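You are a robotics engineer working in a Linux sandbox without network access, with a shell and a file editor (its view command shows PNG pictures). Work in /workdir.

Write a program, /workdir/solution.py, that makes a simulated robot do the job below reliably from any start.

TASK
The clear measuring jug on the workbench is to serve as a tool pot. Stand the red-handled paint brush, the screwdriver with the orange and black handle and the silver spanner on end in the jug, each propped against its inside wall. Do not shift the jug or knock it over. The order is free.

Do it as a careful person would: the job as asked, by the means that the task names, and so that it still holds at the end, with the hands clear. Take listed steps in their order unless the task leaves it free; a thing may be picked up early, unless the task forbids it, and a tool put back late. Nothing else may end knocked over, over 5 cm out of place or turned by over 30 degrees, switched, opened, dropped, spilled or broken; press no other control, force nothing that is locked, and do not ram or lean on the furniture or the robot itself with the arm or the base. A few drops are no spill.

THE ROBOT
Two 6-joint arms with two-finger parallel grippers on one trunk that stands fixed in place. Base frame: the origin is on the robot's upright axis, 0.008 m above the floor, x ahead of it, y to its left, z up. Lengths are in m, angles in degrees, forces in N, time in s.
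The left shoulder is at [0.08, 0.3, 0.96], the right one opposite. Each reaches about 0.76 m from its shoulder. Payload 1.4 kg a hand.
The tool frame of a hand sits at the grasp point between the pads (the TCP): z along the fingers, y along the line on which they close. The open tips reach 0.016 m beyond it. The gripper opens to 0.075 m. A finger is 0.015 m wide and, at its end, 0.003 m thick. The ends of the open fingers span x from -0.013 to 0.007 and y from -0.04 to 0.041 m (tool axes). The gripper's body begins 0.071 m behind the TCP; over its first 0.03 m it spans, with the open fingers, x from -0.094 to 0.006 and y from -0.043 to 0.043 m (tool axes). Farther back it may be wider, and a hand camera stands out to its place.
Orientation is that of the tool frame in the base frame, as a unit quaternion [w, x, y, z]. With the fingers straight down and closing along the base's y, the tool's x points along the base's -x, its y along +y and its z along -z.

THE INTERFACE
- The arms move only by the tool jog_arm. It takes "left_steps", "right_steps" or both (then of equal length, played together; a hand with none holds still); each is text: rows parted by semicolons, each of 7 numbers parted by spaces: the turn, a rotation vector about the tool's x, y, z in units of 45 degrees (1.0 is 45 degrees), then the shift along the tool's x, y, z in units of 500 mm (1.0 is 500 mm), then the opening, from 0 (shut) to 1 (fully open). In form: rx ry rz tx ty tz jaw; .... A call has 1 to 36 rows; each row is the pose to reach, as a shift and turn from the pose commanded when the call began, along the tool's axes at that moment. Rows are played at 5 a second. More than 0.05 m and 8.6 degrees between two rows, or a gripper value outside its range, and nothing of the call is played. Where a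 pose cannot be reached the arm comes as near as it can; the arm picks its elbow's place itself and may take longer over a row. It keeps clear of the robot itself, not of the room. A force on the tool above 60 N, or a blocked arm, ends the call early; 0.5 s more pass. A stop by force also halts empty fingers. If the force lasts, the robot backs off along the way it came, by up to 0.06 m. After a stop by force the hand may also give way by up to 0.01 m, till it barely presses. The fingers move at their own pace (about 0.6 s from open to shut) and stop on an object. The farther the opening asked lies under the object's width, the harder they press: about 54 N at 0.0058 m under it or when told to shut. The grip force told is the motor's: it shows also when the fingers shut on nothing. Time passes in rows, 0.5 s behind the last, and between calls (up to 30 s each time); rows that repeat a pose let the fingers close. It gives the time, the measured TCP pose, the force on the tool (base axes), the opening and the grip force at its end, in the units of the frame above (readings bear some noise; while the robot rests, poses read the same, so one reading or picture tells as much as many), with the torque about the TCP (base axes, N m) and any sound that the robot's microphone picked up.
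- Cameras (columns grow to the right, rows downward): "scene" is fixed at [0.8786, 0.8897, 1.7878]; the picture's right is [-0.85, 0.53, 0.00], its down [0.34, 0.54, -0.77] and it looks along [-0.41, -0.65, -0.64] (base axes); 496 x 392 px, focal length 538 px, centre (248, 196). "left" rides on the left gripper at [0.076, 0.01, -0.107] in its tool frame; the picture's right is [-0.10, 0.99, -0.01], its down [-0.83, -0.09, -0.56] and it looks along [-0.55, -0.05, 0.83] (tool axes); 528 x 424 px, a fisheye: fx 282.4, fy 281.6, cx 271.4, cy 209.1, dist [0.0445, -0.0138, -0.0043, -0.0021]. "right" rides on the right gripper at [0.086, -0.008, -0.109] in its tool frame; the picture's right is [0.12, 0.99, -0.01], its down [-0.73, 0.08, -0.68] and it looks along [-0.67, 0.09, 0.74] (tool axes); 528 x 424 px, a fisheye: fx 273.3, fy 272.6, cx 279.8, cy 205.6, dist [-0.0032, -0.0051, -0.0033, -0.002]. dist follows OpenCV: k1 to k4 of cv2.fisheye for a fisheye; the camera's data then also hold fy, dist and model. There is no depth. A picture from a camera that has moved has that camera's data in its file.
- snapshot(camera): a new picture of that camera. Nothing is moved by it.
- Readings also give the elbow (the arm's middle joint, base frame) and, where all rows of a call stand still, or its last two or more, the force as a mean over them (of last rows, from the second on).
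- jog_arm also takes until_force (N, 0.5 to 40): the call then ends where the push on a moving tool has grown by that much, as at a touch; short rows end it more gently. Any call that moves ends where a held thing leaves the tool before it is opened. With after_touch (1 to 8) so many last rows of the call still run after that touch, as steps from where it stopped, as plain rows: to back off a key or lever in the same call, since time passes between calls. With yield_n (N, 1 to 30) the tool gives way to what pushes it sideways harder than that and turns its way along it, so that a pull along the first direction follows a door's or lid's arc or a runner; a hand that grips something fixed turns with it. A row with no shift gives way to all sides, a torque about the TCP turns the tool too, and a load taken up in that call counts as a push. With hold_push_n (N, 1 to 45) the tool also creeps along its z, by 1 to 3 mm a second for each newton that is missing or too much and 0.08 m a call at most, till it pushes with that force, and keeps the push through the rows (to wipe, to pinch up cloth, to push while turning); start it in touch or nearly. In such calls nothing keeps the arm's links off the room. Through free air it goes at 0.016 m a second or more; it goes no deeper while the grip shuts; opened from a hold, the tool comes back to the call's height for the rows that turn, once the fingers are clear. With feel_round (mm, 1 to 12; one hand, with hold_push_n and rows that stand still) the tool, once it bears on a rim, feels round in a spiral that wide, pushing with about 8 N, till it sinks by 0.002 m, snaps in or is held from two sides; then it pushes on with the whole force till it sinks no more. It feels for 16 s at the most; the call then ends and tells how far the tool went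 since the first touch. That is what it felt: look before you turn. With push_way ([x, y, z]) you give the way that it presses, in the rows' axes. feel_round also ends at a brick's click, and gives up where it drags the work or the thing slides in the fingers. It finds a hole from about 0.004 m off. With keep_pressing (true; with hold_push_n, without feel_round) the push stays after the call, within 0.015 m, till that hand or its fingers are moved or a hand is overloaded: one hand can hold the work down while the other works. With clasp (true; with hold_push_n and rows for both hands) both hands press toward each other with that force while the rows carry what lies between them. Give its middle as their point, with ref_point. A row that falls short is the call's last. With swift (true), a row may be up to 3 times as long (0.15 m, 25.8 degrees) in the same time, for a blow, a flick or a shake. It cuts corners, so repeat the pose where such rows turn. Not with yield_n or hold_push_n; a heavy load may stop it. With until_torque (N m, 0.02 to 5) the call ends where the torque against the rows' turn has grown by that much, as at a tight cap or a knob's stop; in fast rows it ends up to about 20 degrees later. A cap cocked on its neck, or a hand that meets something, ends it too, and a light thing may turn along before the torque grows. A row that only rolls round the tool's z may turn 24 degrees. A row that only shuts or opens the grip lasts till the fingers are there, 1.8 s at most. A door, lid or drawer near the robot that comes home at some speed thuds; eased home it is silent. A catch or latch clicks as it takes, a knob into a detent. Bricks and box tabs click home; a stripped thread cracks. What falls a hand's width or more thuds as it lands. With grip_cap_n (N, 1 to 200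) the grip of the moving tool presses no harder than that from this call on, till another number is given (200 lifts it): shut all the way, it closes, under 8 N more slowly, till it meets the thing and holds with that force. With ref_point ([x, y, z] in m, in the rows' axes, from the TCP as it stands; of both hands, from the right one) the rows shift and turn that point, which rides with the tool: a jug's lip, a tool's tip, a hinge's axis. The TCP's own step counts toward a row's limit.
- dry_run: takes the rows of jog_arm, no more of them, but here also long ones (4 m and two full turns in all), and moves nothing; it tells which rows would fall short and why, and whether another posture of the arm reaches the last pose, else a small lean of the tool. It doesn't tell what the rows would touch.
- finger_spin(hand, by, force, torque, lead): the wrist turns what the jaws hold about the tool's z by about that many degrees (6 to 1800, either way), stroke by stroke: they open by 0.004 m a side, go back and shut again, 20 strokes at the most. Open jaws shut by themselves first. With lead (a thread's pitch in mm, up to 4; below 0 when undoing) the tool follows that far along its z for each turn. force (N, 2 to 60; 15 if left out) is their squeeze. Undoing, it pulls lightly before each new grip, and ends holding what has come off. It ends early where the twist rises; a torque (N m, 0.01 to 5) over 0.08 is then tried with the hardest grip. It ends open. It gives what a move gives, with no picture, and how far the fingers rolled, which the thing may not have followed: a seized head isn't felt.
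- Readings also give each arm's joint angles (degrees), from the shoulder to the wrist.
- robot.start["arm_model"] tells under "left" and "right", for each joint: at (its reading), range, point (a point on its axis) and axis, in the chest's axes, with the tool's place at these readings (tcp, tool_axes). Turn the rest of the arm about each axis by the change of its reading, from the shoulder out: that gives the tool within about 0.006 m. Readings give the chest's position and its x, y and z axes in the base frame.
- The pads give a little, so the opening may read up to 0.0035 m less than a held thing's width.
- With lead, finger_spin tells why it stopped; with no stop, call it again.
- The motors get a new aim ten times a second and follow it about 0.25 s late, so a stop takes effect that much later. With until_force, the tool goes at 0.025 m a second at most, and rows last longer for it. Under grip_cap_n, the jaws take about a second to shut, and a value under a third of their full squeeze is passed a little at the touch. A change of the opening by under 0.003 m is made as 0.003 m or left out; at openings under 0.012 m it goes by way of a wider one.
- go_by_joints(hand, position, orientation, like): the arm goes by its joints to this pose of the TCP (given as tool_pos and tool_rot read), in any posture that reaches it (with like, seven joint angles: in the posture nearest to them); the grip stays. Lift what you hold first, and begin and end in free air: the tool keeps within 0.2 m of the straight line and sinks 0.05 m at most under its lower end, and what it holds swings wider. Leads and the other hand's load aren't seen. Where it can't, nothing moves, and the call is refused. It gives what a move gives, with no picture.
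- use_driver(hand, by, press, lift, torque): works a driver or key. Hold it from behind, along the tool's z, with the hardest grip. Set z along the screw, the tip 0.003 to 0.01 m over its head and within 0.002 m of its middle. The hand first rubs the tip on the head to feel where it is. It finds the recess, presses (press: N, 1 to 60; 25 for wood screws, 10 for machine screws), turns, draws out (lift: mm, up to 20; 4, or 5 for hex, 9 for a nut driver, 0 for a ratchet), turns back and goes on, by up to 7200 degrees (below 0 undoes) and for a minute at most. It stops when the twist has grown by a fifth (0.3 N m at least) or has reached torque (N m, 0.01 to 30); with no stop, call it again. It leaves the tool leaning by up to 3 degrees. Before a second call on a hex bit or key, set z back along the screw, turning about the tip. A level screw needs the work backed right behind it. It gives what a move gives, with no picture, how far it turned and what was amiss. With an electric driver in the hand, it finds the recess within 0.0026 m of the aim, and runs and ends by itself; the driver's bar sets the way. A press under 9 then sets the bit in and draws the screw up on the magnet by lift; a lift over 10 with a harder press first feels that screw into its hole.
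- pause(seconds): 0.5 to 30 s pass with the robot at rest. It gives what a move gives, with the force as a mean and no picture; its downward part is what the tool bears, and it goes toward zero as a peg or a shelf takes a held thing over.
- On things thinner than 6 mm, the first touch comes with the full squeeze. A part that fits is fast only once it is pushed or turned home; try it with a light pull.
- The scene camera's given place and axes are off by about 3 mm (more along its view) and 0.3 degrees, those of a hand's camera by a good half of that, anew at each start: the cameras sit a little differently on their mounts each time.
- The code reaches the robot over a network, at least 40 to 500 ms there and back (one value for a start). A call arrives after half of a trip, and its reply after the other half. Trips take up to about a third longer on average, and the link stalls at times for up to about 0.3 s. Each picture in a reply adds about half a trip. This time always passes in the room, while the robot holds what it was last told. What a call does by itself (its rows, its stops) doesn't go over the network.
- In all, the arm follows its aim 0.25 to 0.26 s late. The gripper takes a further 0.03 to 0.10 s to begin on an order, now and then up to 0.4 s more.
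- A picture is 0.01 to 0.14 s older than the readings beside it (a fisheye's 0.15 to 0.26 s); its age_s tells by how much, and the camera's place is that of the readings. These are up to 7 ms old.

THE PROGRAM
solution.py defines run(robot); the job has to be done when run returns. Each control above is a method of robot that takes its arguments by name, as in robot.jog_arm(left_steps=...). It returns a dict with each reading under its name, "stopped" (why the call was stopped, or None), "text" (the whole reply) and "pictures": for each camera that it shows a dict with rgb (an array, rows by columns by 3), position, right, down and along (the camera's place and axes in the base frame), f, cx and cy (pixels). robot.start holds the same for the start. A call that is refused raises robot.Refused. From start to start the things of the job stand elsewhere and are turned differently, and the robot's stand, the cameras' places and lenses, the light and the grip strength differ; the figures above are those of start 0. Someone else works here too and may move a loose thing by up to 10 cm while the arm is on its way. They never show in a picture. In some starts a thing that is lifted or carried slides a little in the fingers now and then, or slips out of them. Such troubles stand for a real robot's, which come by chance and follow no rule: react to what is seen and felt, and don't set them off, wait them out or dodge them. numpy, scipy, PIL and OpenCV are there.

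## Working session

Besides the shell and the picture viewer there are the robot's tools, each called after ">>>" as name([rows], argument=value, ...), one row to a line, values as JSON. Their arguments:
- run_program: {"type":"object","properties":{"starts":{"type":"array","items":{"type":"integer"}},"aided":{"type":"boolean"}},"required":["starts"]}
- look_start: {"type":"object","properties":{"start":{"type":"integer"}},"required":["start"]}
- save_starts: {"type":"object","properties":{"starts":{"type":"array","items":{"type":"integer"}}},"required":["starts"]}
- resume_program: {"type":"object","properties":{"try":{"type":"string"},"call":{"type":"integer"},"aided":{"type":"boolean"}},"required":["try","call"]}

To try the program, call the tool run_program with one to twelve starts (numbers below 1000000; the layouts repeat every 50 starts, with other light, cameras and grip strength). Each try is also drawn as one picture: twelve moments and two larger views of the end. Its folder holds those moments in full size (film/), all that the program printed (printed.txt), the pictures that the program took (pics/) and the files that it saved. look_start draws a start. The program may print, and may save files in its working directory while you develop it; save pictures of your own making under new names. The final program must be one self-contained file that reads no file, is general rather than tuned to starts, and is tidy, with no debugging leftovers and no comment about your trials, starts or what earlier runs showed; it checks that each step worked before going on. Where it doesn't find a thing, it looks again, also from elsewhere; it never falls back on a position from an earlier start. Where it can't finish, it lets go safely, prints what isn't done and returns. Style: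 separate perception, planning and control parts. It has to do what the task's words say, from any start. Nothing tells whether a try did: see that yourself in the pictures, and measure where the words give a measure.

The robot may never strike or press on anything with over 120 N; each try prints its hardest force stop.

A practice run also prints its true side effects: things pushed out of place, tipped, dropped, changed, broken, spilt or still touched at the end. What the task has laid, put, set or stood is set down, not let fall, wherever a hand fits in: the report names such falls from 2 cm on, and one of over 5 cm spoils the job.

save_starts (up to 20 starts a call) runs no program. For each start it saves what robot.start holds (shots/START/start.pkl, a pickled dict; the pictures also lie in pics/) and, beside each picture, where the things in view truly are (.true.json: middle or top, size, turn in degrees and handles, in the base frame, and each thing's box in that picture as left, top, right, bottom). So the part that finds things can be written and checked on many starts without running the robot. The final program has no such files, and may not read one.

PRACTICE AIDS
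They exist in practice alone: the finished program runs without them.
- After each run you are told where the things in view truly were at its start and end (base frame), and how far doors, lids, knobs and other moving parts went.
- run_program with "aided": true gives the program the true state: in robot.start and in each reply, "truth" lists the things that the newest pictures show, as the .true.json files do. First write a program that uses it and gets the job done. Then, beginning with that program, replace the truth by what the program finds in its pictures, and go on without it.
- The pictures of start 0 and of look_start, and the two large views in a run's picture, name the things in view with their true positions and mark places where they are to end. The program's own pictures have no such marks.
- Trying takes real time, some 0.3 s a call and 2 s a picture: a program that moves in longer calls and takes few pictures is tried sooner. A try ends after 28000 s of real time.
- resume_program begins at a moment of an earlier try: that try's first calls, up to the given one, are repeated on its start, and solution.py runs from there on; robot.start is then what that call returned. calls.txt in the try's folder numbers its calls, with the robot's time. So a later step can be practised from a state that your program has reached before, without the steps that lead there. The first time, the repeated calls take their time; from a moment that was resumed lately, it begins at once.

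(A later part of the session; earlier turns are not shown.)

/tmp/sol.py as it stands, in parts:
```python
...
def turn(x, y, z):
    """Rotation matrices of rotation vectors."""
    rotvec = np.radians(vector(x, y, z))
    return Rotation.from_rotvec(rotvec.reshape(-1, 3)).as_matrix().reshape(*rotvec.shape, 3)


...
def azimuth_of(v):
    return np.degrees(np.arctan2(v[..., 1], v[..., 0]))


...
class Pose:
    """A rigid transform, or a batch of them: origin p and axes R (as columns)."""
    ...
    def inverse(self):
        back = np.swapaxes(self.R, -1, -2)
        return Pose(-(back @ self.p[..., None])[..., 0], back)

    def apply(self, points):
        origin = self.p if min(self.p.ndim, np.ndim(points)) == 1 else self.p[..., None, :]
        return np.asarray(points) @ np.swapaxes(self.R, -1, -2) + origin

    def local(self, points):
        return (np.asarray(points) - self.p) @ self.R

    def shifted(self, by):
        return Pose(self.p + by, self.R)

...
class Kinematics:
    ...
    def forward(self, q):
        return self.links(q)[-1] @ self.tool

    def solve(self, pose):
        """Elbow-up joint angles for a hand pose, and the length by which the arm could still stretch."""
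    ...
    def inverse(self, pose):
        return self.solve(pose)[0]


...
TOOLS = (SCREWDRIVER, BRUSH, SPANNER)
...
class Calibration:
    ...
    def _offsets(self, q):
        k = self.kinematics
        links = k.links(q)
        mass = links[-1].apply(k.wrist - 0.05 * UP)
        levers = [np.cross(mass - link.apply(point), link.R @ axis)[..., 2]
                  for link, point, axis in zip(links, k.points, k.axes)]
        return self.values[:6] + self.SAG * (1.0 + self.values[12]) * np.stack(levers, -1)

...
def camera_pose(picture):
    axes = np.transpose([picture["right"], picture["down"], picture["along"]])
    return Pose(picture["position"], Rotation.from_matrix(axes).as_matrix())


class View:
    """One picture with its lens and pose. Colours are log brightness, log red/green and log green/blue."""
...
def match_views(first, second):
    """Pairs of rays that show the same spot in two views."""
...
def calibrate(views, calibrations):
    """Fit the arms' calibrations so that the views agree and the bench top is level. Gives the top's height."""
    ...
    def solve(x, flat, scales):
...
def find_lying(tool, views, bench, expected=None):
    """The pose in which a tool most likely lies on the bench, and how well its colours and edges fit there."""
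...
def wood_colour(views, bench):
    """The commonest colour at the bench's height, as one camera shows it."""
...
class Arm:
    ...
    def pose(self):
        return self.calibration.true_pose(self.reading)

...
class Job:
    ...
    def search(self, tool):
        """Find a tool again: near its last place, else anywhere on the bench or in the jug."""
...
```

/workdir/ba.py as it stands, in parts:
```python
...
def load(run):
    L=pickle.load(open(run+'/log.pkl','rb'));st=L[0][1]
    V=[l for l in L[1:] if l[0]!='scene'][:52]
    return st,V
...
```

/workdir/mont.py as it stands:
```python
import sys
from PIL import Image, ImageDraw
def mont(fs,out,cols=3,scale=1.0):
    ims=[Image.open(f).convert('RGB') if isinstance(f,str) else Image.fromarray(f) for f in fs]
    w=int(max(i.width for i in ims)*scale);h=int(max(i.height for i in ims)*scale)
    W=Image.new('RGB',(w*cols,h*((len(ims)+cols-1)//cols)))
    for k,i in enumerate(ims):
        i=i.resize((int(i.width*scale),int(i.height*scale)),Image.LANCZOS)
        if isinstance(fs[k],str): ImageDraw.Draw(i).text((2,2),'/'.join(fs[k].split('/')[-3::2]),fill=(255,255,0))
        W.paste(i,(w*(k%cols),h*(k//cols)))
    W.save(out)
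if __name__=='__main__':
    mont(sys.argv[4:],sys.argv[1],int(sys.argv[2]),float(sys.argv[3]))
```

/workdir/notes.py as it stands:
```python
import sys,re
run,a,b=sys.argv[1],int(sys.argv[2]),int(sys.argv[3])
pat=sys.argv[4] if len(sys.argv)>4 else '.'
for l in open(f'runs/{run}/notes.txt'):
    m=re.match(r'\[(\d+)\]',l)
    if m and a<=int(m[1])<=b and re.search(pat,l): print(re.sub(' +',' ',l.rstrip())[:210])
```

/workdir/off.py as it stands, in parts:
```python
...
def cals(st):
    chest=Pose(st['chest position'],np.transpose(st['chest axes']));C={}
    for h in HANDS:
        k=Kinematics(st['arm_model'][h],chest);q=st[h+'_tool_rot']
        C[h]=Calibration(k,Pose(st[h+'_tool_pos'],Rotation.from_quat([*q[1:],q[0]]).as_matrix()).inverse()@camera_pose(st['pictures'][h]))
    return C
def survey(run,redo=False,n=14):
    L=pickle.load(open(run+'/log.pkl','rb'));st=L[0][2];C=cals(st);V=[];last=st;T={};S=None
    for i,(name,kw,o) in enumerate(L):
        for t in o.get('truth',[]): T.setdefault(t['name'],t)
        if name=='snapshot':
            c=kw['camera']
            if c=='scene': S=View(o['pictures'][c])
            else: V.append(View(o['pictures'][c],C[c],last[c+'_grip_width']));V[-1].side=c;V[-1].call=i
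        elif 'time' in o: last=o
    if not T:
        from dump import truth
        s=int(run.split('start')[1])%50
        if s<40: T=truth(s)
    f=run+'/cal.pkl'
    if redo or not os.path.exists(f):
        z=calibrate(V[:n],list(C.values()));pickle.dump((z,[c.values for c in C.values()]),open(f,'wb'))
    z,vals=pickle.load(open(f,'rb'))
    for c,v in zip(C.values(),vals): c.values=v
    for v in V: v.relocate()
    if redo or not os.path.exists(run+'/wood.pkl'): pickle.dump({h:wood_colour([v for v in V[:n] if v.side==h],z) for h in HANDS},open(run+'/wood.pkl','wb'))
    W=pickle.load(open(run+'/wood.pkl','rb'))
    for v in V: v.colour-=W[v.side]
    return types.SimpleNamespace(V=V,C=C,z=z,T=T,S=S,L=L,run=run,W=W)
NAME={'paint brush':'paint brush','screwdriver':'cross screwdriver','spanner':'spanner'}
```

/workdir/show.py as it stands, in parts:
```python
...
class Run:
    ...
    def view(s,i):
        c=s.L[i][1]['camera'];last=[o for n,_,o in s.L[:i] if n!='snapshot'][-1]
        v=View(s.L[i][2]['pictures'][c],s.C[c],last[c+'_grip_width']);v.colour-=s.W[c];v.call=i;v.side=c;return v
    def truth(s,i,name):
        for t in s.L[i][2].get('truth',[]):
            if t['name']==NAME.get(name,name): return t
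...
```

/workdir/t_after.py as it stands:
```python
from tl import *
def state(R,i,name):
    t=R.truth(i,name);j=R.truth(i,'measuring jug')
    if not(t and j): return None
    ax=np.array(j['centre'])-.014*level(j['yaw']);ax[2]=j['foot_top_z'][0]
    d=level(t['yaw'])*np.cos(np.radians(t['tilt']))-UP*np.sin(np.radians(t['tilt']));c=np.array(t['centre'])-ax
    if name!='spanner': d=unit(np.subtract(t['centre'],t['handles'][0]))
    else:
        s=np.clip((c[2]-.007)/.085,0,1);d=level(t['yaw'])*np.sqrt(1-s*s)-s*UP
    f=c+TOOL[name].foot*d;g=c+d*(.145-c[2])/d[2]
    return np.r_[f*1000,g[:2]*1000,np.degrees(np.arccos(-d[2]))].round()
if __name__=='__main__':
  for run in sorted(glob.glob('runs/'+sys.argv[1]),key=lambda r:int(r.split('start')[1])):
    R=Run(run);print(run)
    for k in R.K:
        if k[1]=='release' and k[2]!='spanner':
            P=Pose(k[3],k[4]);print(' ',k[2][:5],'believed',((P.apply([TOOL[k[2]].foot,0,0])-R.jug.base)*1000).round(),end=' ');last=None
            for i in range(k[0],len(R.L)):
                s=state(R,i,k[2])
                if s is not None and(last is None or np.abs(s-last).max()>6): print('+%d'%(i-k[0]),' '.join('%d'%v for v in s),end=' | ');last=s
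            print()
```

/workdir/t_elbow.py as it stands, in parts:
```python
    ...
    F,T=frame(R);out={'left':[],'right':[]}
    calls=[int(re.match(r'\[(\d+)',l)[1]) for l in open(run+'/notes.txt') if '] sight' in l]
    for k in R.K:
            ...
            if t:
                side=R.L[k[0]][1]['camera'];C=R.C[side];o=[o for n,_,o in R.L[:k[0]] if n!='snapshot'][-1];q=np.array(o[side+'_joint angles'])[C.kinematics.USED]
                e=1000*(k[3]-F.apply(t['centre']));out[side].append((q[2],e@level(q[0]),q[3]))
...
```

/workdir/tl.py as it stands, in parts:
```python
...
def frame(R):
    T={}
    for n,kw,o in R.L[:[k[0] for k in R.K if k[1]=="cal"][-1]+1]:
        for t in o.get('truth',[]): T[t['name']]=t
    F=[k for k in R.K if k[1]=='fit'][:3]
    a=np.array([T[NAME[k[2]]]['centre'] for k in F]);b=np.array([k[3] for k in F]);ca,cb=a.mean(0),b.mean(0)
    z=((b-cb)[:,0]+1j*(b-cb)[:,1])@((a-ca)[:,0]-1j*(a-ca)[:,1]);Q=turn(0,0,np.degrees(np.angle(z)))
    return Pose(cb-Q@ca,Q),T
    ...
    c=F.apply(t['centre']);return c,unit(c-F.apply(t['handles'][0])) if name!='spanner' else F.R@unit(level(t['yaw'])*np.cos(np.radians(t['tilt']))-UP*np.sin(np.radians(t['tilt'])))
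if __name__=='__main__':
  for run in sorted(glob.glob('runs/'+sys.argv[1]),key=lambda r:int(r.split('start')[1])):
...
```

```bash
cd /workdir && cat > t_F.py <<'E'
from tl import *
for run in sorted(glob.glob('runs/'+sys.argv[1]),key=lambda r:int(r.split('start')[1])):
    R=Run(run) if len(pickle.load(open(run+'/kept.pkl','rb')))>5 else None
    if not R or 'truth' not in R.L[0][2]: continue
    F,T=frame(R);p=np.array([.5,0,.86])
    print(run[5:],(1000*(F.apply(p)-p)).round(1),azimuth_of(F.R[:,0]).round(2),[c.values[:6].round(1) for c in R.C.values()])
E
python t_F.py '01[12]_*'
```

```text
012_start2 [-8.   4.3  2.1] 0.29 [array([-0. ,  0.1,  0. ,  2.2,  0.6, -1.6]), array([ 0.2, -0.1, -0.3,  1.9, -0.8,  2.4])]
011_start3 [ 9.1 -4.  -7.2] 0.24 [array([-1. ,  0.3, -0.4, -1.7, -2.5,  0.8]), array([ 0.7,  0.4, -0.3, -2.7,  2.1, -4.5])]
012_start3 [10.2 -4.6 -8.5] 0.22 [array([-1. ,  0.4, -0.3, -1.9, -2.4,  0.9]), array([ 0.6,  0.5, -0.1, -2.9,  2.1, -4.6])]
012_start5 [-9.3 -6.7  1.5] -0.69 [array([ 0.6, -0. , -0.5,  1.4, -0.3,  2.9]), array([-0.3,  0.2, -0.7,  2.5,  0.6, -2.9])]
011_start10 [ -7.3 -21.1   0.5] -3.34 [array([ 3.8,  0.3, -0.9, -2.8,  1.4, -0.9]), array([-3.2,  0.7, -0.3,  5.1, -0.4, -1.1])]
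011_start13 [  0.2 -10.1  -1.3] -1.39 [array([ 1.4,  0.2, -0.5, -1.7,  0.5, -1. ]), array([-1.1, -0. ,  0.1,  1. , -0.1, -2.8])]
012_start14 [-10.8 -11.    3.9] -0.67 [array([ 0.6,  0.2, -1. ,  1.4, -1.6,  6.3]), array([-0.6,  0.2, -0.6,  3.5,  1.4, -1.8])]
012_start19 [-15.1   2.2   2. ] 0.41 [array([-0.1,  0.2, -0.7,  4.7,  1.6,  0.2]), array([ 0.6, -0. , -0.2,  2.5, -0.5, -2.3])]
011_start21 [-2.1 10.7 -3.4] 1.14 [array([-0.7,  0.2, -0.3,  1.6,  1. , -0.9]), array([ 1.4,  0.2, -0.6, -1.4,  0.9, -0.7])]
012_start27 [-18.7  -5.6  -2.6] -0.44 [array([ 0.8,  0.5, -0.8,  3.5,  0.8, -2.5]), array([-0.7,  0.3,  0.3,  3.9, -0.3, -1. ])]
012_start33 [-12.1  -0.5   2.9] -0.19 [array([ 0.1, -0.1, -0.4,  2.2, -0.7, -1. ]), array([ 0.5, -0.3, -0.2,  2.5,  1.2, -0.6])]
012_start35 [  1.1 -12.1  -0.3] -1.21 [array([ 1.4,  0.3, -1.1, -1.9, -0.4,  0.6]), array([-1.2,  0.1, -0.5,  1.5,  0.9, -1.4])]
011_start35 [  1.7 -13.7   0.5] -1.5 [array([ 1.5,  0.4, -1.2, -2.2, -0.5,  0.5]), array([-1.4,  0. , -0.2,  1.2,  0.9, -1.4])]
011_start39 [ 4.8 -8.7 -3.3] -1.07 [array([ 0.4,  0.5, -0.8, -2.2, -1.1,  2.5]), array([-0.9,  0.3, -0.2, -0.3,  0.1,  2. ])]
```

```bash
cd /workdir && cat off.py; nproc; cat > t_model.py <<'E'
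from tl import *
import off
from multiprocessing import Pool
Base=Calibration
def make(kind):
    class C(Base):
        SPREAD=np.r_[Base.SPREAD,[3.0]*3]
        def true_pose(s,reading):
            k=s.kinematics;res=.001*s.values[13:16]
            q=k.inverse(reading);t=k.forward(q+s._offsets(q))
            if kind=='A': return t
            sh=k.forward(s.q0).p-k.forward(s.q0+s._offsets(s.q0)).p+res
            if kind=='B': return t.shifted(sh)
            if kind=='b': q=k.inverse(reading.shifted(sh));return k.forward(q+s._offsets(q))
            if kind=='C': return t.shifted(turn(0,0,q[...,0])@sh)
            if kind=='D':
                o=s._offsets(q)-s.values[:6]*[0,0,0,1,1,1]
                return Pose(k.forward(q+o).p+res,t.R)
    return C
def job(a):
    run,kind=a
    L=pickle.load(open(run+'/log.pkl','rb'));C=cals(L[0][2]);K=make(kind)
    for side,c in C.items():
        c.__class__=K;c.values=np.zeros(16);c.q0=np.array(L[0][2][side+'_joint angles'])[c.kinematics.USED]
    V=[View(o['pictures'][kw['camera']],C[kw['camera']],0.004) for n,kw,o in L[:49] if n=='snapshot']
    h=calibrate(V,list(C.values()))
    own=[];cross=[]
    for i in range(len(V)):
        for j in range(i):
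            a,b=match_views(V[i],V[j]);a=a@V[i].pose.R.T;b=b@V[j].pose.R.T;base=V[j].pose.p-V[i].pose.p
            oa,ob=np.cross(base,a),np.cross(base,b)
            (own if V[i].calibration is V[j].calibration else cross).append(280*np.abs(np.sum(oa*b,1))/np.sqrt(np.sum(oa**2+ob**2,1)))
    T={}
    for n,kw,o in L[:49]:
        for t in o.get('truth',[]): T[t['name']]=t
    for side,c in C.items():
        mine=[v for v in V if v.calibration is c];w=wood_colour(mine,h)
        for v in mine: v.colour-=w
    e=np.array([1000*(find_lying(t,V,h)[0].p-T[NAME[t.name]]['centre']) for t in TOOLS])
    return '%s %s own %.2f cross %.2f err %s spread %.1f'%(run[5:],kind,np.median(np.concatenate(own)),np.median(np.concatenate(cross)),e.mean(0).round(),e.std(0).max())+' '+' '.join(str(c.values[[0,1,2,3,4,12,13,14,15]].round(1)) for c in C.values())
if __name__=='__main__':
    with Pool(4) as p:
        for r in p.imap(job,[('runs/'+r,k) for r in sys.argv[2:] for k in sys.argv[1]]): print(re.sub(' +',' ',r),flush=True)
E
OMP_NUM_THREADS=1 OPENBLAS_NUM_THREADS=1 python t_model.py ABbCD 011_start10 012_start27 012_start3
```

```text
# offline helpers: load recorded surveys (runs/006_start*) as calibrated views
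import glob,pickle,os,sys,time,types
_m=types.ModuleType('sol');sys.modules['sol']=_m
_src=''.join(open(f).read() for f in sorted(glob.glob('/workdir/parts/*.py')));open('/tmp/sol.py','w').write(_src)
exec(compile(_src,'/tmp/sol.py','exec'),_m.__dict__)
_m.note=lambda *a:None;_m.keep=lambda *a:None
globals().update({k:v for k,v in _m.__dict__.items() if not k.startswith('__')});sol=_m
from mont import mont
HANDS=('left','right')
np.set_printoptions(precision=3,suppress=True,linewidth=170)
SURVEYS=sorted(glob.glob('runs/006_*'),key=lambda r:int(r.split('start')[1]))
def cals(st):
    chest=Pose(st['chest position'],np.transpose(st['chest axes']));C={}
    for h in HANDS:
        k=Kinematics(st['arm_model'][h],chest);q=st[h+'_tool_rot']
        C[h]=Calibration(k,Pose(st[h+'_tool_pos'],Rotation.from_quat([*q[1:],q[0]]).as_matrix()).inverse()@camera_pose(st['pictures'][h]))
    return C
def survey(run,redo=False,n=14):
    L=pickle.load(open(run+'/log.pkl','rb'));st=L[0][2];C=cals(st);V=[];last=st;T={};S=None
    for i,(name,kw,o) in enumerate(L):
        for t in o.get('truth',[]): T.setdefault(t['name'],t)
        if name=='snapshot':
            c=kw['camera']
            if c=='scene': S=View(o['pictures'][c])
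            else: V.append(View(o['pictures'][c],C[c],last[c+'_grip_width']));V[-1].side=c;V[-1].call=i
        elif 'time' in o: last=o
    if not T:
        from dump import truth
        s=int(run.split('start')[1])%50
        if s<40: T=truth(s)
    f=run+'/cal.pkl'
    if redo or not os.path.exists(f):
        z=calibrate(V[:n],list(C.values()));pickle.dump((z,[c.values for c in C.values()]),open(f,'wb'))
    z,vals=pickle.load(open(f,'rb'))
    for c,v in zip(C.values(),vals): c.values=v
    for v in V: v.relocate()
    if redo or not os.path.exists(run+'/wood.pkl'): pickle.dump({h:wood_colour([v for v in V[:n] if v.side==h],z) for h in HANDS},open(run+'/wood.pkl','wb'))
    W=pickle.load(open(run+'/wood.pkl','rb'))
    for v in V: v.colour-=W[v.side]
    return types.SimpleNamespace(V=V,C=C,z=z,T=T,S=S,L=L,run=run,W=W)
NAME={'paint brush':'paint brush','screwdriver':'cross screwdriver','spanner':'spanner'}
2multiprocessing.pool.RemoteTraceback: 
"""
Traceback (most recent call last):
  File "/workdir/t_model.py", line 39, in job
    e=np.array([1000*(find_lying(t,V,h)[0].p-T[NAME[t.name]]['centre']) for t in TOOLS])
                      ~~~~~~~~~~^^^^^^^
  File "/tmp/sol.py", line 651, in find_lying
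    keep("fit", tool.name, pose.p, pose.R, value, [v.call for v in views])
                                                   ^^^^^^
AttributeError: 'View' object has no attribute 'call'
"""

The above exception was the direct cause of the following exception:

Traceback (most recent call last):
  File "/workdir/t_model.py", line 43, in <module>
    for r in p.imap(job,[('runs/'+r,k) for r in sys.argv[2:] for k in sys.argv[1]]): print(re.sub(' +',' ',r),flush=True)
             ~~~~~~^^^^^^^^^^^^^^^^^^^^^^^^^^^^^^^^^^^^^^^^^^^^^^^^^^^^^^^^^^^^^^^^
AttributeError: 'View' object has no attribute 'call'
```

```bash
cd /workdir && sed -i 's/^Base=Calibration/Base=Calibration;View.call=0/; s/Pool(4)/Pool(2)/' t_model.py && time OMP_NUM_THREADS=1 OPENBLAS_NUM_THREADS=1 python t_model.py ABbCD 011_start10 012_start27 012_start3
```

```text
011_start10 A own 0.55 cross 0.42 err [ -8. -20. 0.] spread 14.3 [ 3.8 0.3 -0.9 -2.8 1.4 -0.4 0. 0. 0. ] [-3.2 0.7 -0.3 5.1 -0.4 -0.2 0. 0. 0. ]
011_start10 B own 0.52 cross 0.39 err [-2. 2. 0.] spread 1.0 [ 0.7 0.5 -0. -3.8 1.4 -0.4 -0.5 1.7 0.3] [ 0.1 0.5 -0.6 5.5 -0.4 -0.2 0.5 -1.7 -0.3]
011_start10 b own 0.51 cross 0.40 err [-4. 3. -1.] spread 2.1 [ 0.9 0.6 -0.1 -3.7 1.3 -0.4 0.3 2.7 -0.1] [-0.3 0.5 -0.8 6. -0.3 -0.3 -1.1 -0.1 0.1]
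011_start10 C own 0.52 cross 0.37 err [-10. -3. -6.] spread 5.9 [ 1.8 -0.4 -0.5 -2.5 1.4 -0.4 3.8 1.1 -0.3] [ -1.2 -0.1 -1.5 7.1 -0.4 -0.3 -10. -10.2 0.3]
011_start10 D own 0.66 cross 0.53 err [ -7. -10. 0.] spread 7.3 [ 2. 0.7 -2.5 -1.3 1.4 -0.5 -3. 0.5 -6.5] [-1.6 0.1 3.1 2. -0.5 0.3 3. -0.5 6.5]
012_start27 A own 0.45 cross 0.39 err [-19. -7. -3.] spread 2.4 [ 0.8 0.5 -0.8 3.5 0.8 -0.1 0. 0. 0. ] [-0.7 0.3 0.3 3.9 -0.3 -0.1 0. 0. 0. ]
012_start27 B own 0.45 cross 0.36 err [-3. -3. -2.] spread 1.9 [ 0.4 0.7 -0.2 2.9 0.8 -0.1 -0.6 0.8 2.1] [-0.3 0.2 -0.2 4.5 -0.3 -0.1 0.6 -0.8 -2.1]
012_start27 b own 0.44 cross 0.34 err [-4. -2. -3.] spread 1.8 [ 0.3 0.7 -0.4 3.1 0.9 -0.1 -1.4 0.9 1.6] [-0.2 0.2 -0.4 4.9 -0.3 -0.1 1.1 0.5 -1.7]
012_start27 C own 0.45 cross 0.36 err [-13. -8. -5.] spread 3.5 [ 0.9 0.9 -0.3 2.8 0.9 -0.1 -8.8 -0.4 -0.3] [-0.7 -0.6 -1.1 6.2 -0.4 -0.1 -8.6 -7. 0.3]
012_start27 D own 0.49 cross 0.38 err [-10. -8. -22.] spread 5.6 [ 0.6 0.8 2. 0.5 0.8 0. -1. 4.2 0. ] [-0.6 0.5 3.7 0.2 -0.5 -0.1 1. -4.2 -0. ]
012_start3 A own 0.40 cross 0.34 err [10. -4. -8.] spread 2.4 [-1. 0.3 -0.3 -1.9 -2.4 -0.1 0. 0. 0. ] [ 0.6 0.4 -0.1 -2.9 2.1 -0.3 0. 0. 0. ]
012_start3 B own 0.40 cross 0.32 err [-1. -3. -3.] spread 2.2 [-0.4 0.3 -0.1 -2. -2.4 -0.1 0.3 0.7 1.1] [-0.1 0.3 -0.7 -2.2 2.1 -0.3 -0.3 -0.7 -1.1]
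012_start3 b own 0.41 cross 0.31 err [ 0. -3. -3.] spread 2.3 [-0.4 0.2 -0. -1.9 -2.4 -0.1 0.9 -0.1 0.8] [ 0. 0.4 -0.5 -2.3 2.2 -0.4 -0.1 -2.2 -0.9]
012_start3 C own 0.40 cross 0.33 err [ 8. -3. -3.] spread 2.3 [-1.2 0.2 -0. -1.9 -2.5 -0.1 4.2 -1.3 1.6] [ 0.8 0.6 -0.1 -3. 2. -0.4 9.7 -5.9 -1.6]
012_start3 D own 0.53 cross 0.43 err [ 4. -6. 2.] spread 1.4 [-0.2 0.5 -1.9 -0.3 -2.7 -0.2 0. -3.6 1. ] [-0.1 0.4 -1.9 -1. 2.3 -0.4 -0. 3.6 -1. ]
real	4m9.217s
user	7m33.672s
sys	0m8.559s
```

```bash
cd /workdir && cat > t_model2.py <<'E'
from t_model import *
def job2(run):
    R=Run(run);L=R.L;V0=[R.view(i) for i in range(49) if L[i][0]=='snapshot'];out={}
    cache={};mv=sol.match_views
    def cached(a,b):
        if (a.call,b.call) not in cache: cache[a.call,b.call]=mv(a,b)
        return cache[a.call,b.call]
    sol.match_views=cached
    for kind in 'Bb':
        C=cals(L[0][2]);K=make(kind)
        for side,c in C.items():
            c.__class__=K;c.values=np.zeros(16);c.q0=np.array(L[0][2][side+'_joint angles'])[c.kinematics.USED]
        for v in V0: v.calibration=C[v.side]
        h=calibrate(V0,list(C.values()));out[kind]=(h,[c.values for c in C.values()])
    sol.match_views=mv
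    pickle.dump(out,open(run+'/models.pkl','wb'));pickle.dump(cache,open(run+'/matches.pkl','wb'))
if __name__=='__main__':
    runs=[r for r in glob.glob('runs/01[12]_*') if '011_start35' not in r]
    with Pool(2) as p: p.map(job2,runs,1)
E
time OMP_NUM_THREADS=1 OPENBLAS_NUM_THREADS=1 python t_model2.py
cat > t_model3.py <<'E'
from t_model import *
for run in sorted([r for r in glob.glob('runs/01[12]_*') if '011_start35' not in r]):
    R=Run(run);L=R.L;M=pickle.load(open(run+'/models.pkl','rb'))
    N=open(run+'/notes.txt').readlines()
    calls={w:[int(re.match(r'\[(\d+)',l)[1]) for l in N if '] '+w in l] for w in ('sight','held')}
    for kind in 'BSb':
        C=cals(L[0][2]);K=make(kind.replace('S','B'));h,vals=M[kind.replace('S','B')]
        for (side,c),v in zip(C.items(),vals): c.__class__=K;c.values=v;c.q0=np.array(L[0][2][side+'_joint angles'])[c.kinematics.USED]
        E={'sight':[],'held':[]}
        for k in R.K:
          for w in E:
            if k[1]=='fit' and k[0] in calls[w] and k[5]>(.4 if w=='sight' else .2) and (t:=R.truth(k[0],k[2])):
                side=L[k[0]][1]['camera'];c=C[side];old=R.C[side];rd=camera_pose(L[k[0]][2]['pictures'][side])@c.given_mount.inverse()
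                hand=c.true_pose(rd);sp=c.kinematics.solve(hand)[1]
                if kind=='S': hand=c.kinematics.forward(c.kinematics.inverse(hand))
                cam=hand@c.mount;p=cam.apply((old.true_pose(rd)@old.mount).local(k[3]))
                if w=='sight': p=cam.p+(p-cam.p)*(h+TOOL[k[2]].height-cam.p[2])/(p-cam.p)[2]
                E[w].append([*(1000*(p-t['centre'])),1000*sp])
        S,H=np.array(E['sight']),np.array(E['held']);d=np.hypot(S[:,0],S[:,1])
        print(run[5:].replace('start',''),kind,'sight rms %.1f max %.1f (spare %d)'%(np.sqrt((d**2).mean()),d.max(),S[d.argmax(),3]),'held',H.mean(0)[:3].round(1),H.std(0)[:3].round(1),*([v[13:].round(1) for v in vals] if kind=='B' else []))
E
python t_model3.py | sed 's/  */ /g'
```

```text
011_10 B sight rms 4.7 max 8.4 (spare 115) held [2. 0.1 2.6] [1.3 1.9 1.6] [-0.6 1.8 0.1] [ 0.6 -1.8 -0.1]
011_10 S sight rms 4.7 max 8.4 (spare 115) held [2. 0.1 2.6] [1.3 1.9 1.6]
011_10 b sight rms 5.5 max 10.8 (spare 115) held [2.2 1.3 1.9] [1.3 1.8 1.6]
011_13 B sight rms 4.4 max 6.9 (spare 8) held [2.8 1.2 3.2] [1.8 1.5 1.8] [-0.2 1. -0.3] [ 0.2 -1. 0.3]
011_13 S sight rms 4.4 max 6.9 (spare 8) held [2.8 1.2 3.2] [1.8 1.5 1.8]
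011_13 b sight rms 4.4 max 6.9 (spare 8) held [2.6 1.2 3. ] [1.8 1.5 1.8]
011_21 B sight rms 3.6 max 7.4 (spare 21) held [2.7 1.2 1.4] [1.8 3.1 1. ] [-0.4 1.5 1. ] [ 0.4 -1.5 -1. ]
011_21 S sight rms 3.6 max 7.5 (spare 21) held [2.7 1.2 1.4] [1.8 3.1 1. ]
011_21 b sight rms 3.6 max 7.6 (spare 21) held [2.9 1.1 1.2] [1.8 3.1 1. ]
011_3 B sight rms 4.3 max 7.5 (spare 24) held [ 2.7 1.1 -0.9] [1.7 1.5 0.9] [0.5 1.5 0.9] [-0.5 -1.5 -0.9]
011_3 S sight rms 4.3 max 7.5 (spare 24) held [ 2.7 1.1 -0.9] [1.7 1.5 0.9]
011_3 b sight rms 4.7 max 8.6 (spare 24) held [ 2.5 0.4 -1. ] [1.7 1.5 1. ]
011_39 B sight rms 5.5 max 7.8 (spare 7) held [2.1 1.2 0.7] [2. 2.2 2.1] [0.2 0.7 0.4] [-0.2 -0.7 -0.4]
011_39 S sight rms 5.4 max 7.8 (spare 7) held [2.1 1.3 0.7] [1.9 2.2 2.1]
011_39 b sight rms 5.6 max 8.2 (spare 7) held [2.3 1.1 0.6] [1.9 2.1 2. ]
012_14 B sight rms 6.8 max 14.6 (spare -5) held [2.6 1.1 1.8] [1.1 1.4 1.9] [ 0.5 0.4 -0.1] [-0.5 -0.4 0.1]
012_14 S sight rms 5.8 max 10.2 (spare -2) held [2.6 1.1 1.8] [1.1 1.4 1.9]
012_14 b sight rms 5.8 max 10.0 (spare 1) held [2.4 0.8 1.7] [1.2 1.4 2.1]
012_19 B sight rms 7.1 max 12.1 (spare -8) held [1.3 0.7 2. ] [1.6 1.3 1.5] [-0.5 1.7 1.1] [ 0.5 -1.7 -1.1]
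012_19 S sight rms 5.8 max 7.9 (spare 65) held [1.3 0.7 2. ] [1.6 1.3 1.5]
012_19 b sight rms 5.7 max 7.8 (spare 65) held [1.5 0.5 1.3] [1.7 1.5 1.4]
012_2 B sight rms 5.6 max 8.4 (spare 10) held [ 2.7 -0.1 2.8] [1.4 2.8 1.3] [-0.4 1.5 -0.8] [ 0.4 -1.5 0.8]
012_2 S sight rms 5.5 max 8.3 (spare 10) held [ 2.7 -0.1 2.8] [1.4 2.7 1.3]
012_2 b sight rms 5.7 max 8.5 (spare 10) held [ 3.1 -0.5 2.6] [1.4 2.7 1.2]
012_27 B sight rms 10.0 max 16.2 (spare -11) held [ 4.1 -0.1 0.8] [1.9 3.1 1. ] [-0.6 1. 2.3] [ 0.6 -1. -2.3]
012_27 S sight rms 6.5 max 9.4 (spare -4) held [ 4.1 -0. 0.8] [1.9 3.1 1. ]
012_27 b sight rms 5.3 max 7.4 (spare 0) held [ 3.8 1. -0.1] [1.7 3.9 1. ]
012_3 B sight rms 3.5 max 7.0 (spare 24) held [ 2.5 0.6 -0.2] [1.6 1.8 1.3] [0.4 0.5 1. ] [-0.4 -0.5 -1. ]
012_3 S sight rms 3.5 max 7.0 (spare 24) held [ 2.5 0.6 -0.2] [1.6 1.8 1.3]
012_3 b sight rms 4.1 max 8.3 (spare 24) held [ 3.1 -0.1 -0.3] [1.6 1.7 1.3]
012_33 B sight rms 5.2 max 6.3 (spare 36) held [2.1 0.3 2.2] [1.2 1.3 1.7] [ 0.5 1.6 -0.7] [-0.5 -1.6 0.7]
012_33 S sight rms 5.2 max 6.4 (spare 36) held [2.1 0.2 2.2] [1.2 1.3 1.7]
012_33 b sight rms 5.4 max 6.7 (spare 37) held [ 2.1 -0.1 1.9] [1.2 1.3 1.7]
012_35 B sight rms 3.4 max 5.5 (spare 50) held [ 0.5 -1.1 0.9] [2.4 1.6 1.1] [0.1 1.5 0.7] [-0.1 -1.5 -0.7]
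012_35 S sight rms 3.4 max 5.6 (spare 50) held [ 0.5 -1.1 0.9] [2.4 1.6 1.1]
012_35 b sight rms 3.4 max 4.9 (spare 49) held [ 2. -0.9 0.7] [2.5 1.6 1. ]
012_5 B sight rms 6.4 max 11.5 (spare 8) held [ 2.3 -3.1 3. ] [1.7 2.4 1.8] [-0.4 -1.8 -0.2] [0.4 1.8 0.2]
012_5 S sight rms 6.4 max 11.5 (spare 8) held [ 2.2 -3.1 3.1] [1.7 2.4 1.8]
012_5 b sight rms 6.2 max 11.4 (spare 9) held [ 2.1 -2.7 3. ] [1.7 2.4 1.8]
real	2m9.473s
user	3m51.138s
sys	0m9.459s
```

```bash
cd /workdir && cat t_touch.py; cat > t_touch2.py <<'E'
import re,glob,sys,numpy as np
for run in sorted(glob.glob('runs/'+sys.argv[1]),key=lambda r:int(r.split('start')[1])):
    N=open(run+'/notes.txt').readlines();print('==',run[5:])
    for i,l in enumerate(N):
        if '] touch' in l:
            h=np.array(re.search(r'touch \[(.*?)\]',l)[1].split(),float)
            rows=[x for x in N[max(i-len(h)-2,0):i]]
            lag=[float(re.search(r'lag \[(.*?)\]',x)[1].split()[2]) for x in rows if 'lag' in x]
            z=[float(re.search(r' \[(.*?)\] lag',x)[1].split()[2]) for x in rows if 'lag' in x]
            nxt=[x for x in N[i:i+4] if 'lag' in x][0];w=float(re.search(r' w (\S+)',nxt)[1]);w0=float(re.search(r' w (\S+)',rows[-1])[1])
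            z2=float(re.search(r' \[(.*?)\] lag',nxt)[1].split()[2])
            kind='jug' if z[-1]>.95 else 'pick' if w<w0-.003 else 'lay' if w>w0+.003 else 'rake'
            if kind in sys.argv[2]: print(l.split()[0],kind,' '.join('%.0f/%.0f'%(1000*(a-z[-2])+h[-1],b) for a,b in zip(z,lag)),'| %.0f'%(1000*(z2-z[-2])+h[-1]),'w%.0f'%(1000*w))
E
python t_touch2.py '012_*' pick
```

```text
from t_after import *
for run in sorted(glob.glob('runs/'+sys.argv[1]),key=lambda r:int(r.split('start')[1])):
    R=Run(run);txt=open(run+'/notes.txt').read()
    for k in R.K:
        if k[1]=='release':
            h=[float(x) for x in re.search(r'\[%d\] touch \[([^\]]*)\]'%k[0],txt)[1].split()];n=len(h)
            z0=R.truth(k[0],k[2])['foot_top_z'][0];T=[R.truth(i,k[2]) for i in range(k[0]-n-1,k[0]+1)]
            print(run[14:],k[2][:3],'bel',' '.join('%.0f'%x for x in h),'| true',' '.join('%.0f'%(1000*(t['foot_top_z'][0]-z0)) for t in T if t),'| tilt',' '.join('%d'%t['tilt'] for t in T[::2] if t))
== 012_start2
[62] pick 11/-5 7/-6 3/-5 1/-6 1/-9 0/-12 1/-8 | -0 w34
[92] pick 11/-4 8/-7 6/-8 2/-6 -0/-7 -0/-10 -0/-13 -0/-9 | -1 w33
[151] pick 11/6 8/4 2/7 2/4 2/1 4/4 | 10 w0
[174] pick 8/6 4/6 0/6 0/3 0/0 1/3 | 5 w23
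[203] pick 10/-4 7/-6 4/-6 2/-7 -1/-7 -1/-10 -1/-13 -1/-9 | -1 w30
[252] pick 10/3 2/5 -1/6 -2/3 -2/0 1/2 | 1 w18
== 012_start3
[61] pick 10/-6 7/-7 2/-6 2/-8 2/-11 2/-7 | 1 w33
[98] pick 10/-1 7/-3 4/-3 2/-4 1/-6 1/-9 2/-6 | 2 w32
[167] pick 9/1 8/-3 7/-4 2/-3 2/-6 2/-8 2/-5 | 2 w26
[194] pick 10/-4 9/-8 5/-7 2/-7 2/-10 2/-13 2/-9 | 2 w30
[245] pick 8/-4 4/-4 3/-6 3/-9 2/-12 2/-8 | 2 w13
[274] pick 10/-6 6/-7 2/-7 2/-10 2/-12 2/-9 | 2 w18
== 012_start5
[69] pick 9/-2 6/-4 3/-5 0/-5 -1/-7 -1/-10 -1/-6 | -1 w33
[96] pick 11/-4 6/-4 4/-5 -0/-4 -2/-6 -2/-8 -1/-5 | -1 w32
[144] pick 6/0 1/1 -1/0 -2/-3 -2/-6 -1/-3 | 0 w30
[194] pick 11/6 6/6 5/4 3/3 -1/4 -1/1 -2/-1 -2/3 | -2 w12
[224] pick 10/-5 6/-6 5/-8 1/-7 -2/-7 -2/-10 -2/-12 -2/-9 | -3 w18
== 012_start14
[63] pick 11/-2 5/-2 3/-3 0/-3 -2/-4 -3/-6 -3/-9 -3/-5 | -3 w33
[110] pick 10/-4 3/-2 2/-4 2/-7 2/-10 2/-6 | 0 w31
[154] pick 10/2 2/5 1/3 -3/4 -3/1 -3/-2 -3/2 | -3 w13
[183] pick 11/-6 7/-6 4/-6 -1/-4 -3/-5 -4/-8 -4/-11 -4/-7 | -4 w18
== 012_start19
[64] pick 9/-0 6/-3 4/-4 2/-5 -1/-5 -1/-7 -2/-10 -1/-6 | -2 w32
[115] pick 12/-7 7/-7 4/-7 0/-7 -2/-7 -3/-10 -3/-13 -3/-9 | -3 w30
[166] pick 4/12 3/-3 2/-6 2/-9 2/-11 2/-7 | 3 w18
[207] pick 9/2 7/-0 6/-2 1/-1 -0/-3 -1/-5 -1/-8 -1/-4 | -1 w18
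== 012_start27
[63] pick 11/-4 9/-7 8/-9 2/-7 -0/-7 -0/-10 -0/-13 -0/-9 | -1 w33
[99] pick 11/-7 6/-7 3/-7 -1/-6 -1/-8 -1/-12 -1/-8 | -1 w32
[155] pick 6/-3 4/-6 4/-8 4/-12 3/-14 3/-10 | 1 w23
[197] pick 4/3 0/1 -0/-2 -0/-4 -0/-8 -0/-4 | 0 w30
[243] pick 11/-4 9/-7 8/-9 7/-11 7/-14 7/-10 | 6 w13
[271] pick 11/-6 4/-5 2/-6 2/-9 2/-11 2/-8 | 2 w18
== 012_start33
[62] pick 10/-2 6/-3 3/-3 -0/-3 -1/-5 -1/-8 -1/-4 | -1 w33
[112] pick 9/-5 7/-8 5/-9 1/-8 -1/-9 -1/-12 -0/-9 | -1 w25
[143] pick 11/1 7/-0 6/-2 3/-2 2/-4 -1/-4 -1/-7 -1/-10 -1/-6 | -1 w30
[192] pick 14/3 6/6 4/5 -0/6 -0/4 -1/1 3/1 | 3 w18
== 012_start35
[68] pick 10/-4 5/-4 3/-5 3/-8 3/-11 3/-7 | 2 w32
[120] pick 9/-4 5/-5 3/-6 2/-8 -1/-8 -1/-12 -1/-14 -1/-10 | -0 w26
[152] pick 8/-13 5/-14 2/-15 0/-16 -0/-18 -0/-21 -0/-18 | -1 w30
[202] pick 9/-3 3/-2 2/-4 -0/-5 -0/-8 -0/-11 -0/-7 | -0 w13
[232] pick 10/-2 8/-5 5/-5 2/-6 -0/-6 -0/-9 -0/-12 -0/-8 | -1 w18
```

```bash
cd /workdir && python t_touch2.py '012_*' jug,lay | cut -d'|' -f1; python notes.py 012_start2 0 400 'at its end';python notes.py 012_start35 0 400 'at its end'
```

```text
== 012_start2
[74] lay 11/-4 6/-3 3/-3 0/-4 -0/-6 -0/-9 -0/-5 
[124] jug 10/7 10/1 7/2 4/2 3/-0 3/-3 3/1 
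[186] lay 9/9 6/6 5/4 6/1 5/-2 5/2 
[233] jug 8/11 9/5 8/4 5/3 3/2 1/1 1/-2 1/-4 0/0 
[281] jug 10/-10 6/-11 3/-11 -1/-10 -1/-13 -2/-15 -1/-12 
== 012_start3
[76] lay 9/13 8/9 7/7 4/7 2/6 2/3 2/0 2/4 
[132] jug 7/4 4/2 3/0 3/-2 2/-4 1/-7 1/-9 1/-5 
[178] lay 10/-2 3/-0 2/-3 2/-6 2/-8 2/-5 
[228] jug 7/24 9/18 9/14 6/14 8/10 7/8 7/11 
[260] lay 12/5 10/1 5/4 3/3 3/0 2/-2 3/1 
[303] jug 10/-2 6/-4 4/-4 3/-6 2/-9 3/-5 
== 012_start5
[81] lay 10/-3 6/-4 2/-4 1/-6 1/-8 1/-4 
[124] jug 11/3 12/-2 8/-2 6/-2 2/-2 1/-4 2/-8 2/-3 
[174] jug 10/8 9/4 6/4 3/3 2/2 1/-1 1/-3 1/0 
[208] lay 11/10 10/6 6/7 6/5 5/2 5/6 
[253] jug 8/10 8/5 7/3 2/4 1/3 -1/2 -2/-0 -3/-3 -2/1 
== 012_start14
[93] jug 10/2 2/5 -0/4 0/1 0/-2 0/2 
[137] jug 10/2 5/2 2/2 2/-1 2/-4 2/-0 
[166] lay 10/8 6/6 3/6 -0/6 -2/4 -2/2 -1/5 
[213] jug 10/-1 6/-2 2/-1 -1/-1 -3/-2 -4/-4 -5/-6 -5/-9 -5/-6 
== 012_start19
[96] jug 12/2 10/-1 5/1 3/-0 2/-2 2/-5 2/-1 
[146] jug 10/12 8/9 6/8 4/7 4/4 4/2 4/5 
[182] lay 10/-11 9/-15 6/-15 2/-15 3/-18 2/-21 3/-18 
[244] jug 10/8 10/4 7/4 4/3 1/3 -1/2 -1/-1 -1/-4 -1/0 
== 012_start27
[76] lay 8/10 5/8 3/7 1/6 0/4 0/1 0/4 
[128] jug 4/15 4/10 4/6 4/3 4/0 6/3 
[173] lay 11/11 10/8 8/7 5/6 4/4 1/4 0/2 -1/-0 -1/-3 -1/0 
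[226] jug 9/12 5/11 4/8 4/6 3/3 4/7 
[256] lay 12/-3 7/-4 4/-3 2/-4 1/-6 1/-9 0/-11 0/-8 
[306] jug 10/14 10/9 8/8 7/6 6/4 5/2 5/6 
== 012_start33
[94] jug 9/7 9/2 6/2 3/2 2/1 2/-2 2/2 
[127] lay 11/7 7/6 6/4 3/4 0/3 0/0 -0/-2 0/1 
[171] jug 10/6 8/3 8/0 6/-1 2/-0 2/-3 1/-5 1/-1 
[219] jug 10/2 5/3 2/2 -0/2 -1/-1 -1/-3 -1/0 
== 012_start35
[99] jug 9/6 1/9 1/6 1/3 1/-0 1/4 
[135] lay 8/4 4/3 4/-0 3/-3 3/-6 4/-2 
[183] jug 12/-8 12/-12 9/-13 6/-13 2/-12 2/-15 2/-18 2/-14 
[214] lay 9/-3 5/-4 2/-4 -0/-5 -0/-8 -1/-10 -1/-6 
[265] jug 9/10 7/7 5/6 4/4 3/2 2/0 1/-2 -2/-2 -3/-4 -3/-7 -4/-9 -4/-5 
[255] left 9 [0.4931 0.2542 0.9252] lag [-13.7 1.7 16. ] F [5.1, -0.5, -0.8] w 0.018 row 8 (row 8: joint 4 at its end (1 is at the shoulder); short by 0.008 m and 0.0 degrees)
[283] left 11 [0.3901 0.1625 1.0366] lag [-1.5 32.7 -7.1] F [0.9, 0.8, -2.2] w 0.0377 row 7 (row 7: joint 4 at its end (1 is at the shoulder); short by 0.01 m and 1.0 degrees)
[125] right 14 [ 0.5033 -0.1896 0.9622] lag [-18.7 9.3 -19.6] F [-3.4, -0.5, -1.5] w 0.0229 row 12 (row 12: joint 4 at its end (1 is at the shoulder); short by 0.008 m and 3.0 degrees)
[126] right 10 [ 0.4945 -0.1806 0.9425] lag [ -4.2 2.1 -47.5] F [0.7, -0.5, 1.2] w 0.0229 row 4 (row 4: joint 4 at its end (1 is at the shoulder); short by 0.007 m and 2.0 degrees)
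[137] right 9 [ 0.4807 -0.1765 0.9189] lag [ 2.1 -2. 27.8] F [2.2, 0.7, -1.5] w 0.0577 row 7 (row 7: joint 4 at its end (1 is at the shoulder); short by 0.009 m and 0.0 degrees)
```

```bash
cd /workdir && cp -r parts parts_v3 && sed -n 1,94p parts/10_geometry.py && cat > solution.py <<'E'
import numpy as np
def run(robot):
    def show(t,o): print(t,o['time'],o['right_tool_pos'],o['right_joint angles'],o['stopped'],[v for k,v in o.items() if 'reach' in k])
    def rows(n,*v): return ';'.join(' '.join('%.5f'%(x*min(k+1,n)/n) for x in v)+' 1' for k in range(n+2))
    o=robot.jog_arm(right_steps=rows(4,0,0,0,0,0,-.2));show('up',o)
    o=robot.jog_arm(right_steps=rows(10,0,0,0,-.5,0,-.1));show('out',o)
    o=robot.jog_arm(right_steps=rows(1,0,0,0,0,0,0));show('still',o)
    o=robot.go_by_joints(hand='right',position=o['right_tool_pos'],orientation=o['right_tool_rot'],like=o['right_joint angles']);show('gbj',o)
    o=robot.jog_arm(right_steps=rows(4,0,0,0,.2,0,0));show('back .1',o)
    o=robot.jog_arm(right_steps=rows(4,0,0,0,-.2,0,0));show('forth .1',o)
    print(o['right_tool_rot'])
E
```

```text
"""Stands the screwdriver, the paint brush and the spanner in the measuring jug, each against its wall.

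Perception calibrates the arms from the hand cameras' pictures and fits shape models to the tools and the jug.
Planning searches grasps, leaning places and clear routes. Control moves the arms and checks every step.
Lengths are in metres and angles in degrees.
"""
from collections import namedtuple
from contextlib import suppress
from functools import cached_property

import cv2
import numpy as np
from scipy import ndimage
from scipy.spatial.transform import Rotation

UP = np.array([0.0, 0.0, 1.0])


# =============================================================================
# Geometry
# =============================================================================

def unit(v):
    v = np.asarray(v, float)
    return v / np.maximum(np.linalg.norm(v, axis=-1, keepdims=True), 1e-12)


def vector(x, y, z):
    return np.stack(np.broadcast_arrays(x, y, z), -1).astype(float)


def turn(x, y, z):
    """Rotation matrices of rotation vectors."""
    rotvec = np.radians(vector(x, y, z))
    return Rotation.from_rotvec(rotvec.reshape(-1, 3)).as_matrix().reshape(*rotvec.shape, 3)


def rotvec_of(matrix):
    return Rotation.from_matrix(matrix).as_rotvec(degrees=True)


def level(azimuth):
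    """Level unit vectors at azimuths."""
    return vector(np.cos(np.radians(azimuth)), np.sin(np.radians(azimuth)), 0.0)


def azimuth_of(v):
    return np.degrees(np.arctan2(v[..., 1], v[..., 0]))


def wrap(angle):
    return (angle + 180.0) % 360.0 - 180.0


def ramp(values, zero, one):
    return np.clip((values - zero) / (one - zero), 0.0, 1.0)


def hand_axes(azimuth, tilt, roll):
    """Axes of a hand whose fingers are tilted from straight down toward an azimuth; unrolled, its camera is below."""
    return turn(0, 0, azimuth) @ turn(0, 180.0 - tilt, 0) @ turn(0, 0, roll)


def climb(score, start, spread, rounds=9, count=120):
    """Maximise a function of batches of parameters by sampling ever closer round the best of them."""
    rng = np.random.default_rng(0)
    elite = np.atleast_2d(np.array(start, float))
    for shrink in np.geomspace(1.0, 0.04, rounds):
        trials = elite[rng.integers(len(elite), size=count)] + shrink * rng.normal(size=(count, len(spread))) * spread
        trials = np.vstack([elite, elite.mean(0), trials])
        values = score(trials)
        elite = trials[np.argsort(-values)[:8]]
    return elite[0], float(values.max())


class Pose:
    """A rigid transform, or a batch of them: origin p and axes R (as columns)."""

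    def __init__(self, p=(0.0, 0.0, 0.0), R=np.eye(3)):
        shape = np.broadcast_shapes(np.shape(p)[:-1], np.shape(R)[:-2])
        self.p = np.broadcast_to(np.asarray(p, float), (*shape, 3))
        self.R = np.array(np.broadcast_to(R, (*shape, 3, 3)), float)

    def __getitem__(self, index):
        return Pose(self.p[index], self.R[index])

    def __matmul__(self, other):
        return Pose(self.p + (self.R @ other.p[..., None])[..., 0], self.R @ other.R)

    def inverse(self):
        back = np.swapaxes(self.R, -1, -2)
        return Pose(-(back @ self.p[..., None])[..., 0], back)

    def apply(self, points):
```

>>> run_program(starts=[0], aided=true)

```text
start 0: the program ran to its end; ended at 11 s after 6 calls; force stops 0; side effects: none; picture: runs/013_start0/film.png
truly, at the start (base frame, m): paint brush middle [0.533, -0.199, 0.86], turned -105.0 degrees; measuring jug middle [0.491, 0.026, 0.924], turned -90.0 degrees; cross screwdriver middle [0.434, -0.258, 0.867], turned 83.0 degrees; spanner middle [0.47, 0.278, 0.855], turned 68.0 degrees; thick screw middle [0.595, 0.274, 0.854], turned -2.0 degrees; thick screw middle [0.599, 0.322, 0.854], turned 2.0 degrees; middle workbench drawer middle [0.636, 0.307, 0.711], slid to 0.0 (shut 0.0, open 0.515); right started screw middle [0.644, 0.498, 0.908], slid to 0.0 (shut 0.0, open 0.022); bench battery charger middle [0.715, 0.191, 0.876], turned -79.0 degrees; pine block middle [0.642, -0.339, 0.873], turned -40.0 degrees; middle started screw middle [0.64, 0.568, 0.908], slid to 0.0 (shut 0.0, open 0.022); sanding block middle [0.683, 0.074, 0.866], turned 3.0 degrees; driver chuck middle [0.728, 0.332, 1.041], turned to 0.0 degrees (shut 0.0, open 360.0); bench charger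 plug middle [0.685, 0.01, 0.858], turned -83.0 degrees; left started screw middle [0.637, 0.638, 0.908], slid to 0.0 (shut 0.0, open 0.022); driver trigger middle [0.794, 0.347, 0.997], slid to -0.0 (shut 0.0, open 0.007)
truly, at the end (base frame, m): paint brush middle [0.533, -0.199, 0.86], turned -105.0 degrees; measuring jug middle [0.491, 0.026, 0.924], turned -90.0 degrees; cross screwdriver middle [0.434, -0.258, 0.867], turned 83.0 degrees; spanner middle [0.47, 0.278, 0.855], turned 68.0 degrees; thick screw middle [0.595, 0.274, 0.854], turned -2.0 degrees; thick screw middle [0.599, 0.322, 0.854], turned 2.0 degrees; pine block middle [0.642, -0.339, 0.873], turned -40.0 degrees; thick screw middle [0.677, 0.402, 0.854], turned -106.0 degrees; right started screw middle [0.644, 0.498, 0.908], slid to 0.0 (shut 0.0, open 0.022); bench battery charger middle [0.715, 0.191, 0.876], turned -79.0 degrees; middle started screw middle [0.64, 0.568, 0.908], slid to 0.0 (shut 0.0, open 0.022); sanding block middle [0.683, 0.074, 0.866], turned 3.0 degrees; driver chuck middle [0.728, 0.332, 1.041], turned to 0.0 degrees (shut 0.0, open 360.0); steel plate middle [0.694, -0.128, 0.855], turned -95.0 degrees; bench charger plug middle [0.685, 0.01, 0.858], turned -83.0 degrees; left started screw middle [0.637, 0.638, 0.908], slid to 0.0 (shut 0.0, open 0.022)
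truly, parts that move: middle workbench drawer slides from 0 (shut) to 515 (open) mm: 0 at the start, 0 to 0 on the way, 0 at the end; right started screw slides from 0 (shut) to 22 (open) mm: 0 at the start, 0 to 0 on the way, 0 at the end; middle started screw slides from 0 (shut) to 22 (open) mm: 0 at the start, 0 to 0 on the way, 0 at the end; driver chuck turns from 0 (shut) to 360 (open) degrees: 0 at the start, 0 to 0 on the way, 0 at the end; left started screw slides from 0 (shut) to 22 (open) mm: 0 at the start, 0 to 0 on the way, 0 at the end; driver trigger slides from 0 (shut) to 7 (open) mm: -0 at the start, -0 to -0 on the way, -0 at the end; right workbench drawer slides from 0 (shut) to 515 (open) mm: 0 at the start, 0 to 0 on the way, 0 at the end
up 2.0 [0.3034, -0.2984, 0.9803] [0.1, 4.0, 0.0, 100.6, 76.2, 89.6, -0.3] None []
out 3.8 [0.4062, -0.298, 1.0067] [0.1, 27.4, 0.0, 64.3, 87.9, 89.6, -0.2] None ['row 5 (row 5: joint 4 at its end (1 is at the shoulder); short by 0.022 m and 0.0 degrees)']
still 5.3 [0.4063, -0.2979, 1.0067] [0.2, 27.4, 0.0, 64.3, 87.8, 89.6, -0.2] None []
gbj 6.4 [0.4064, -0.2975, 1.0068] [0.2, 27.3, 0.0, 64.3, 87.8, 89.6, -0.2] None []
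back .1 8.4 [0.3068, -0.2979, 1.0059] [0.2, 4.2, 0.0, 94.3, 81.4, 89.6, -0.3] None []
forth .1 10.4 [0.4053, -0.2969, 1.0087] [0.3, 26.8, 0.0, 64.6, 87.6, 89.6, -0.2] None []
[0.008, -0.005, 1.0, 0.003]
```

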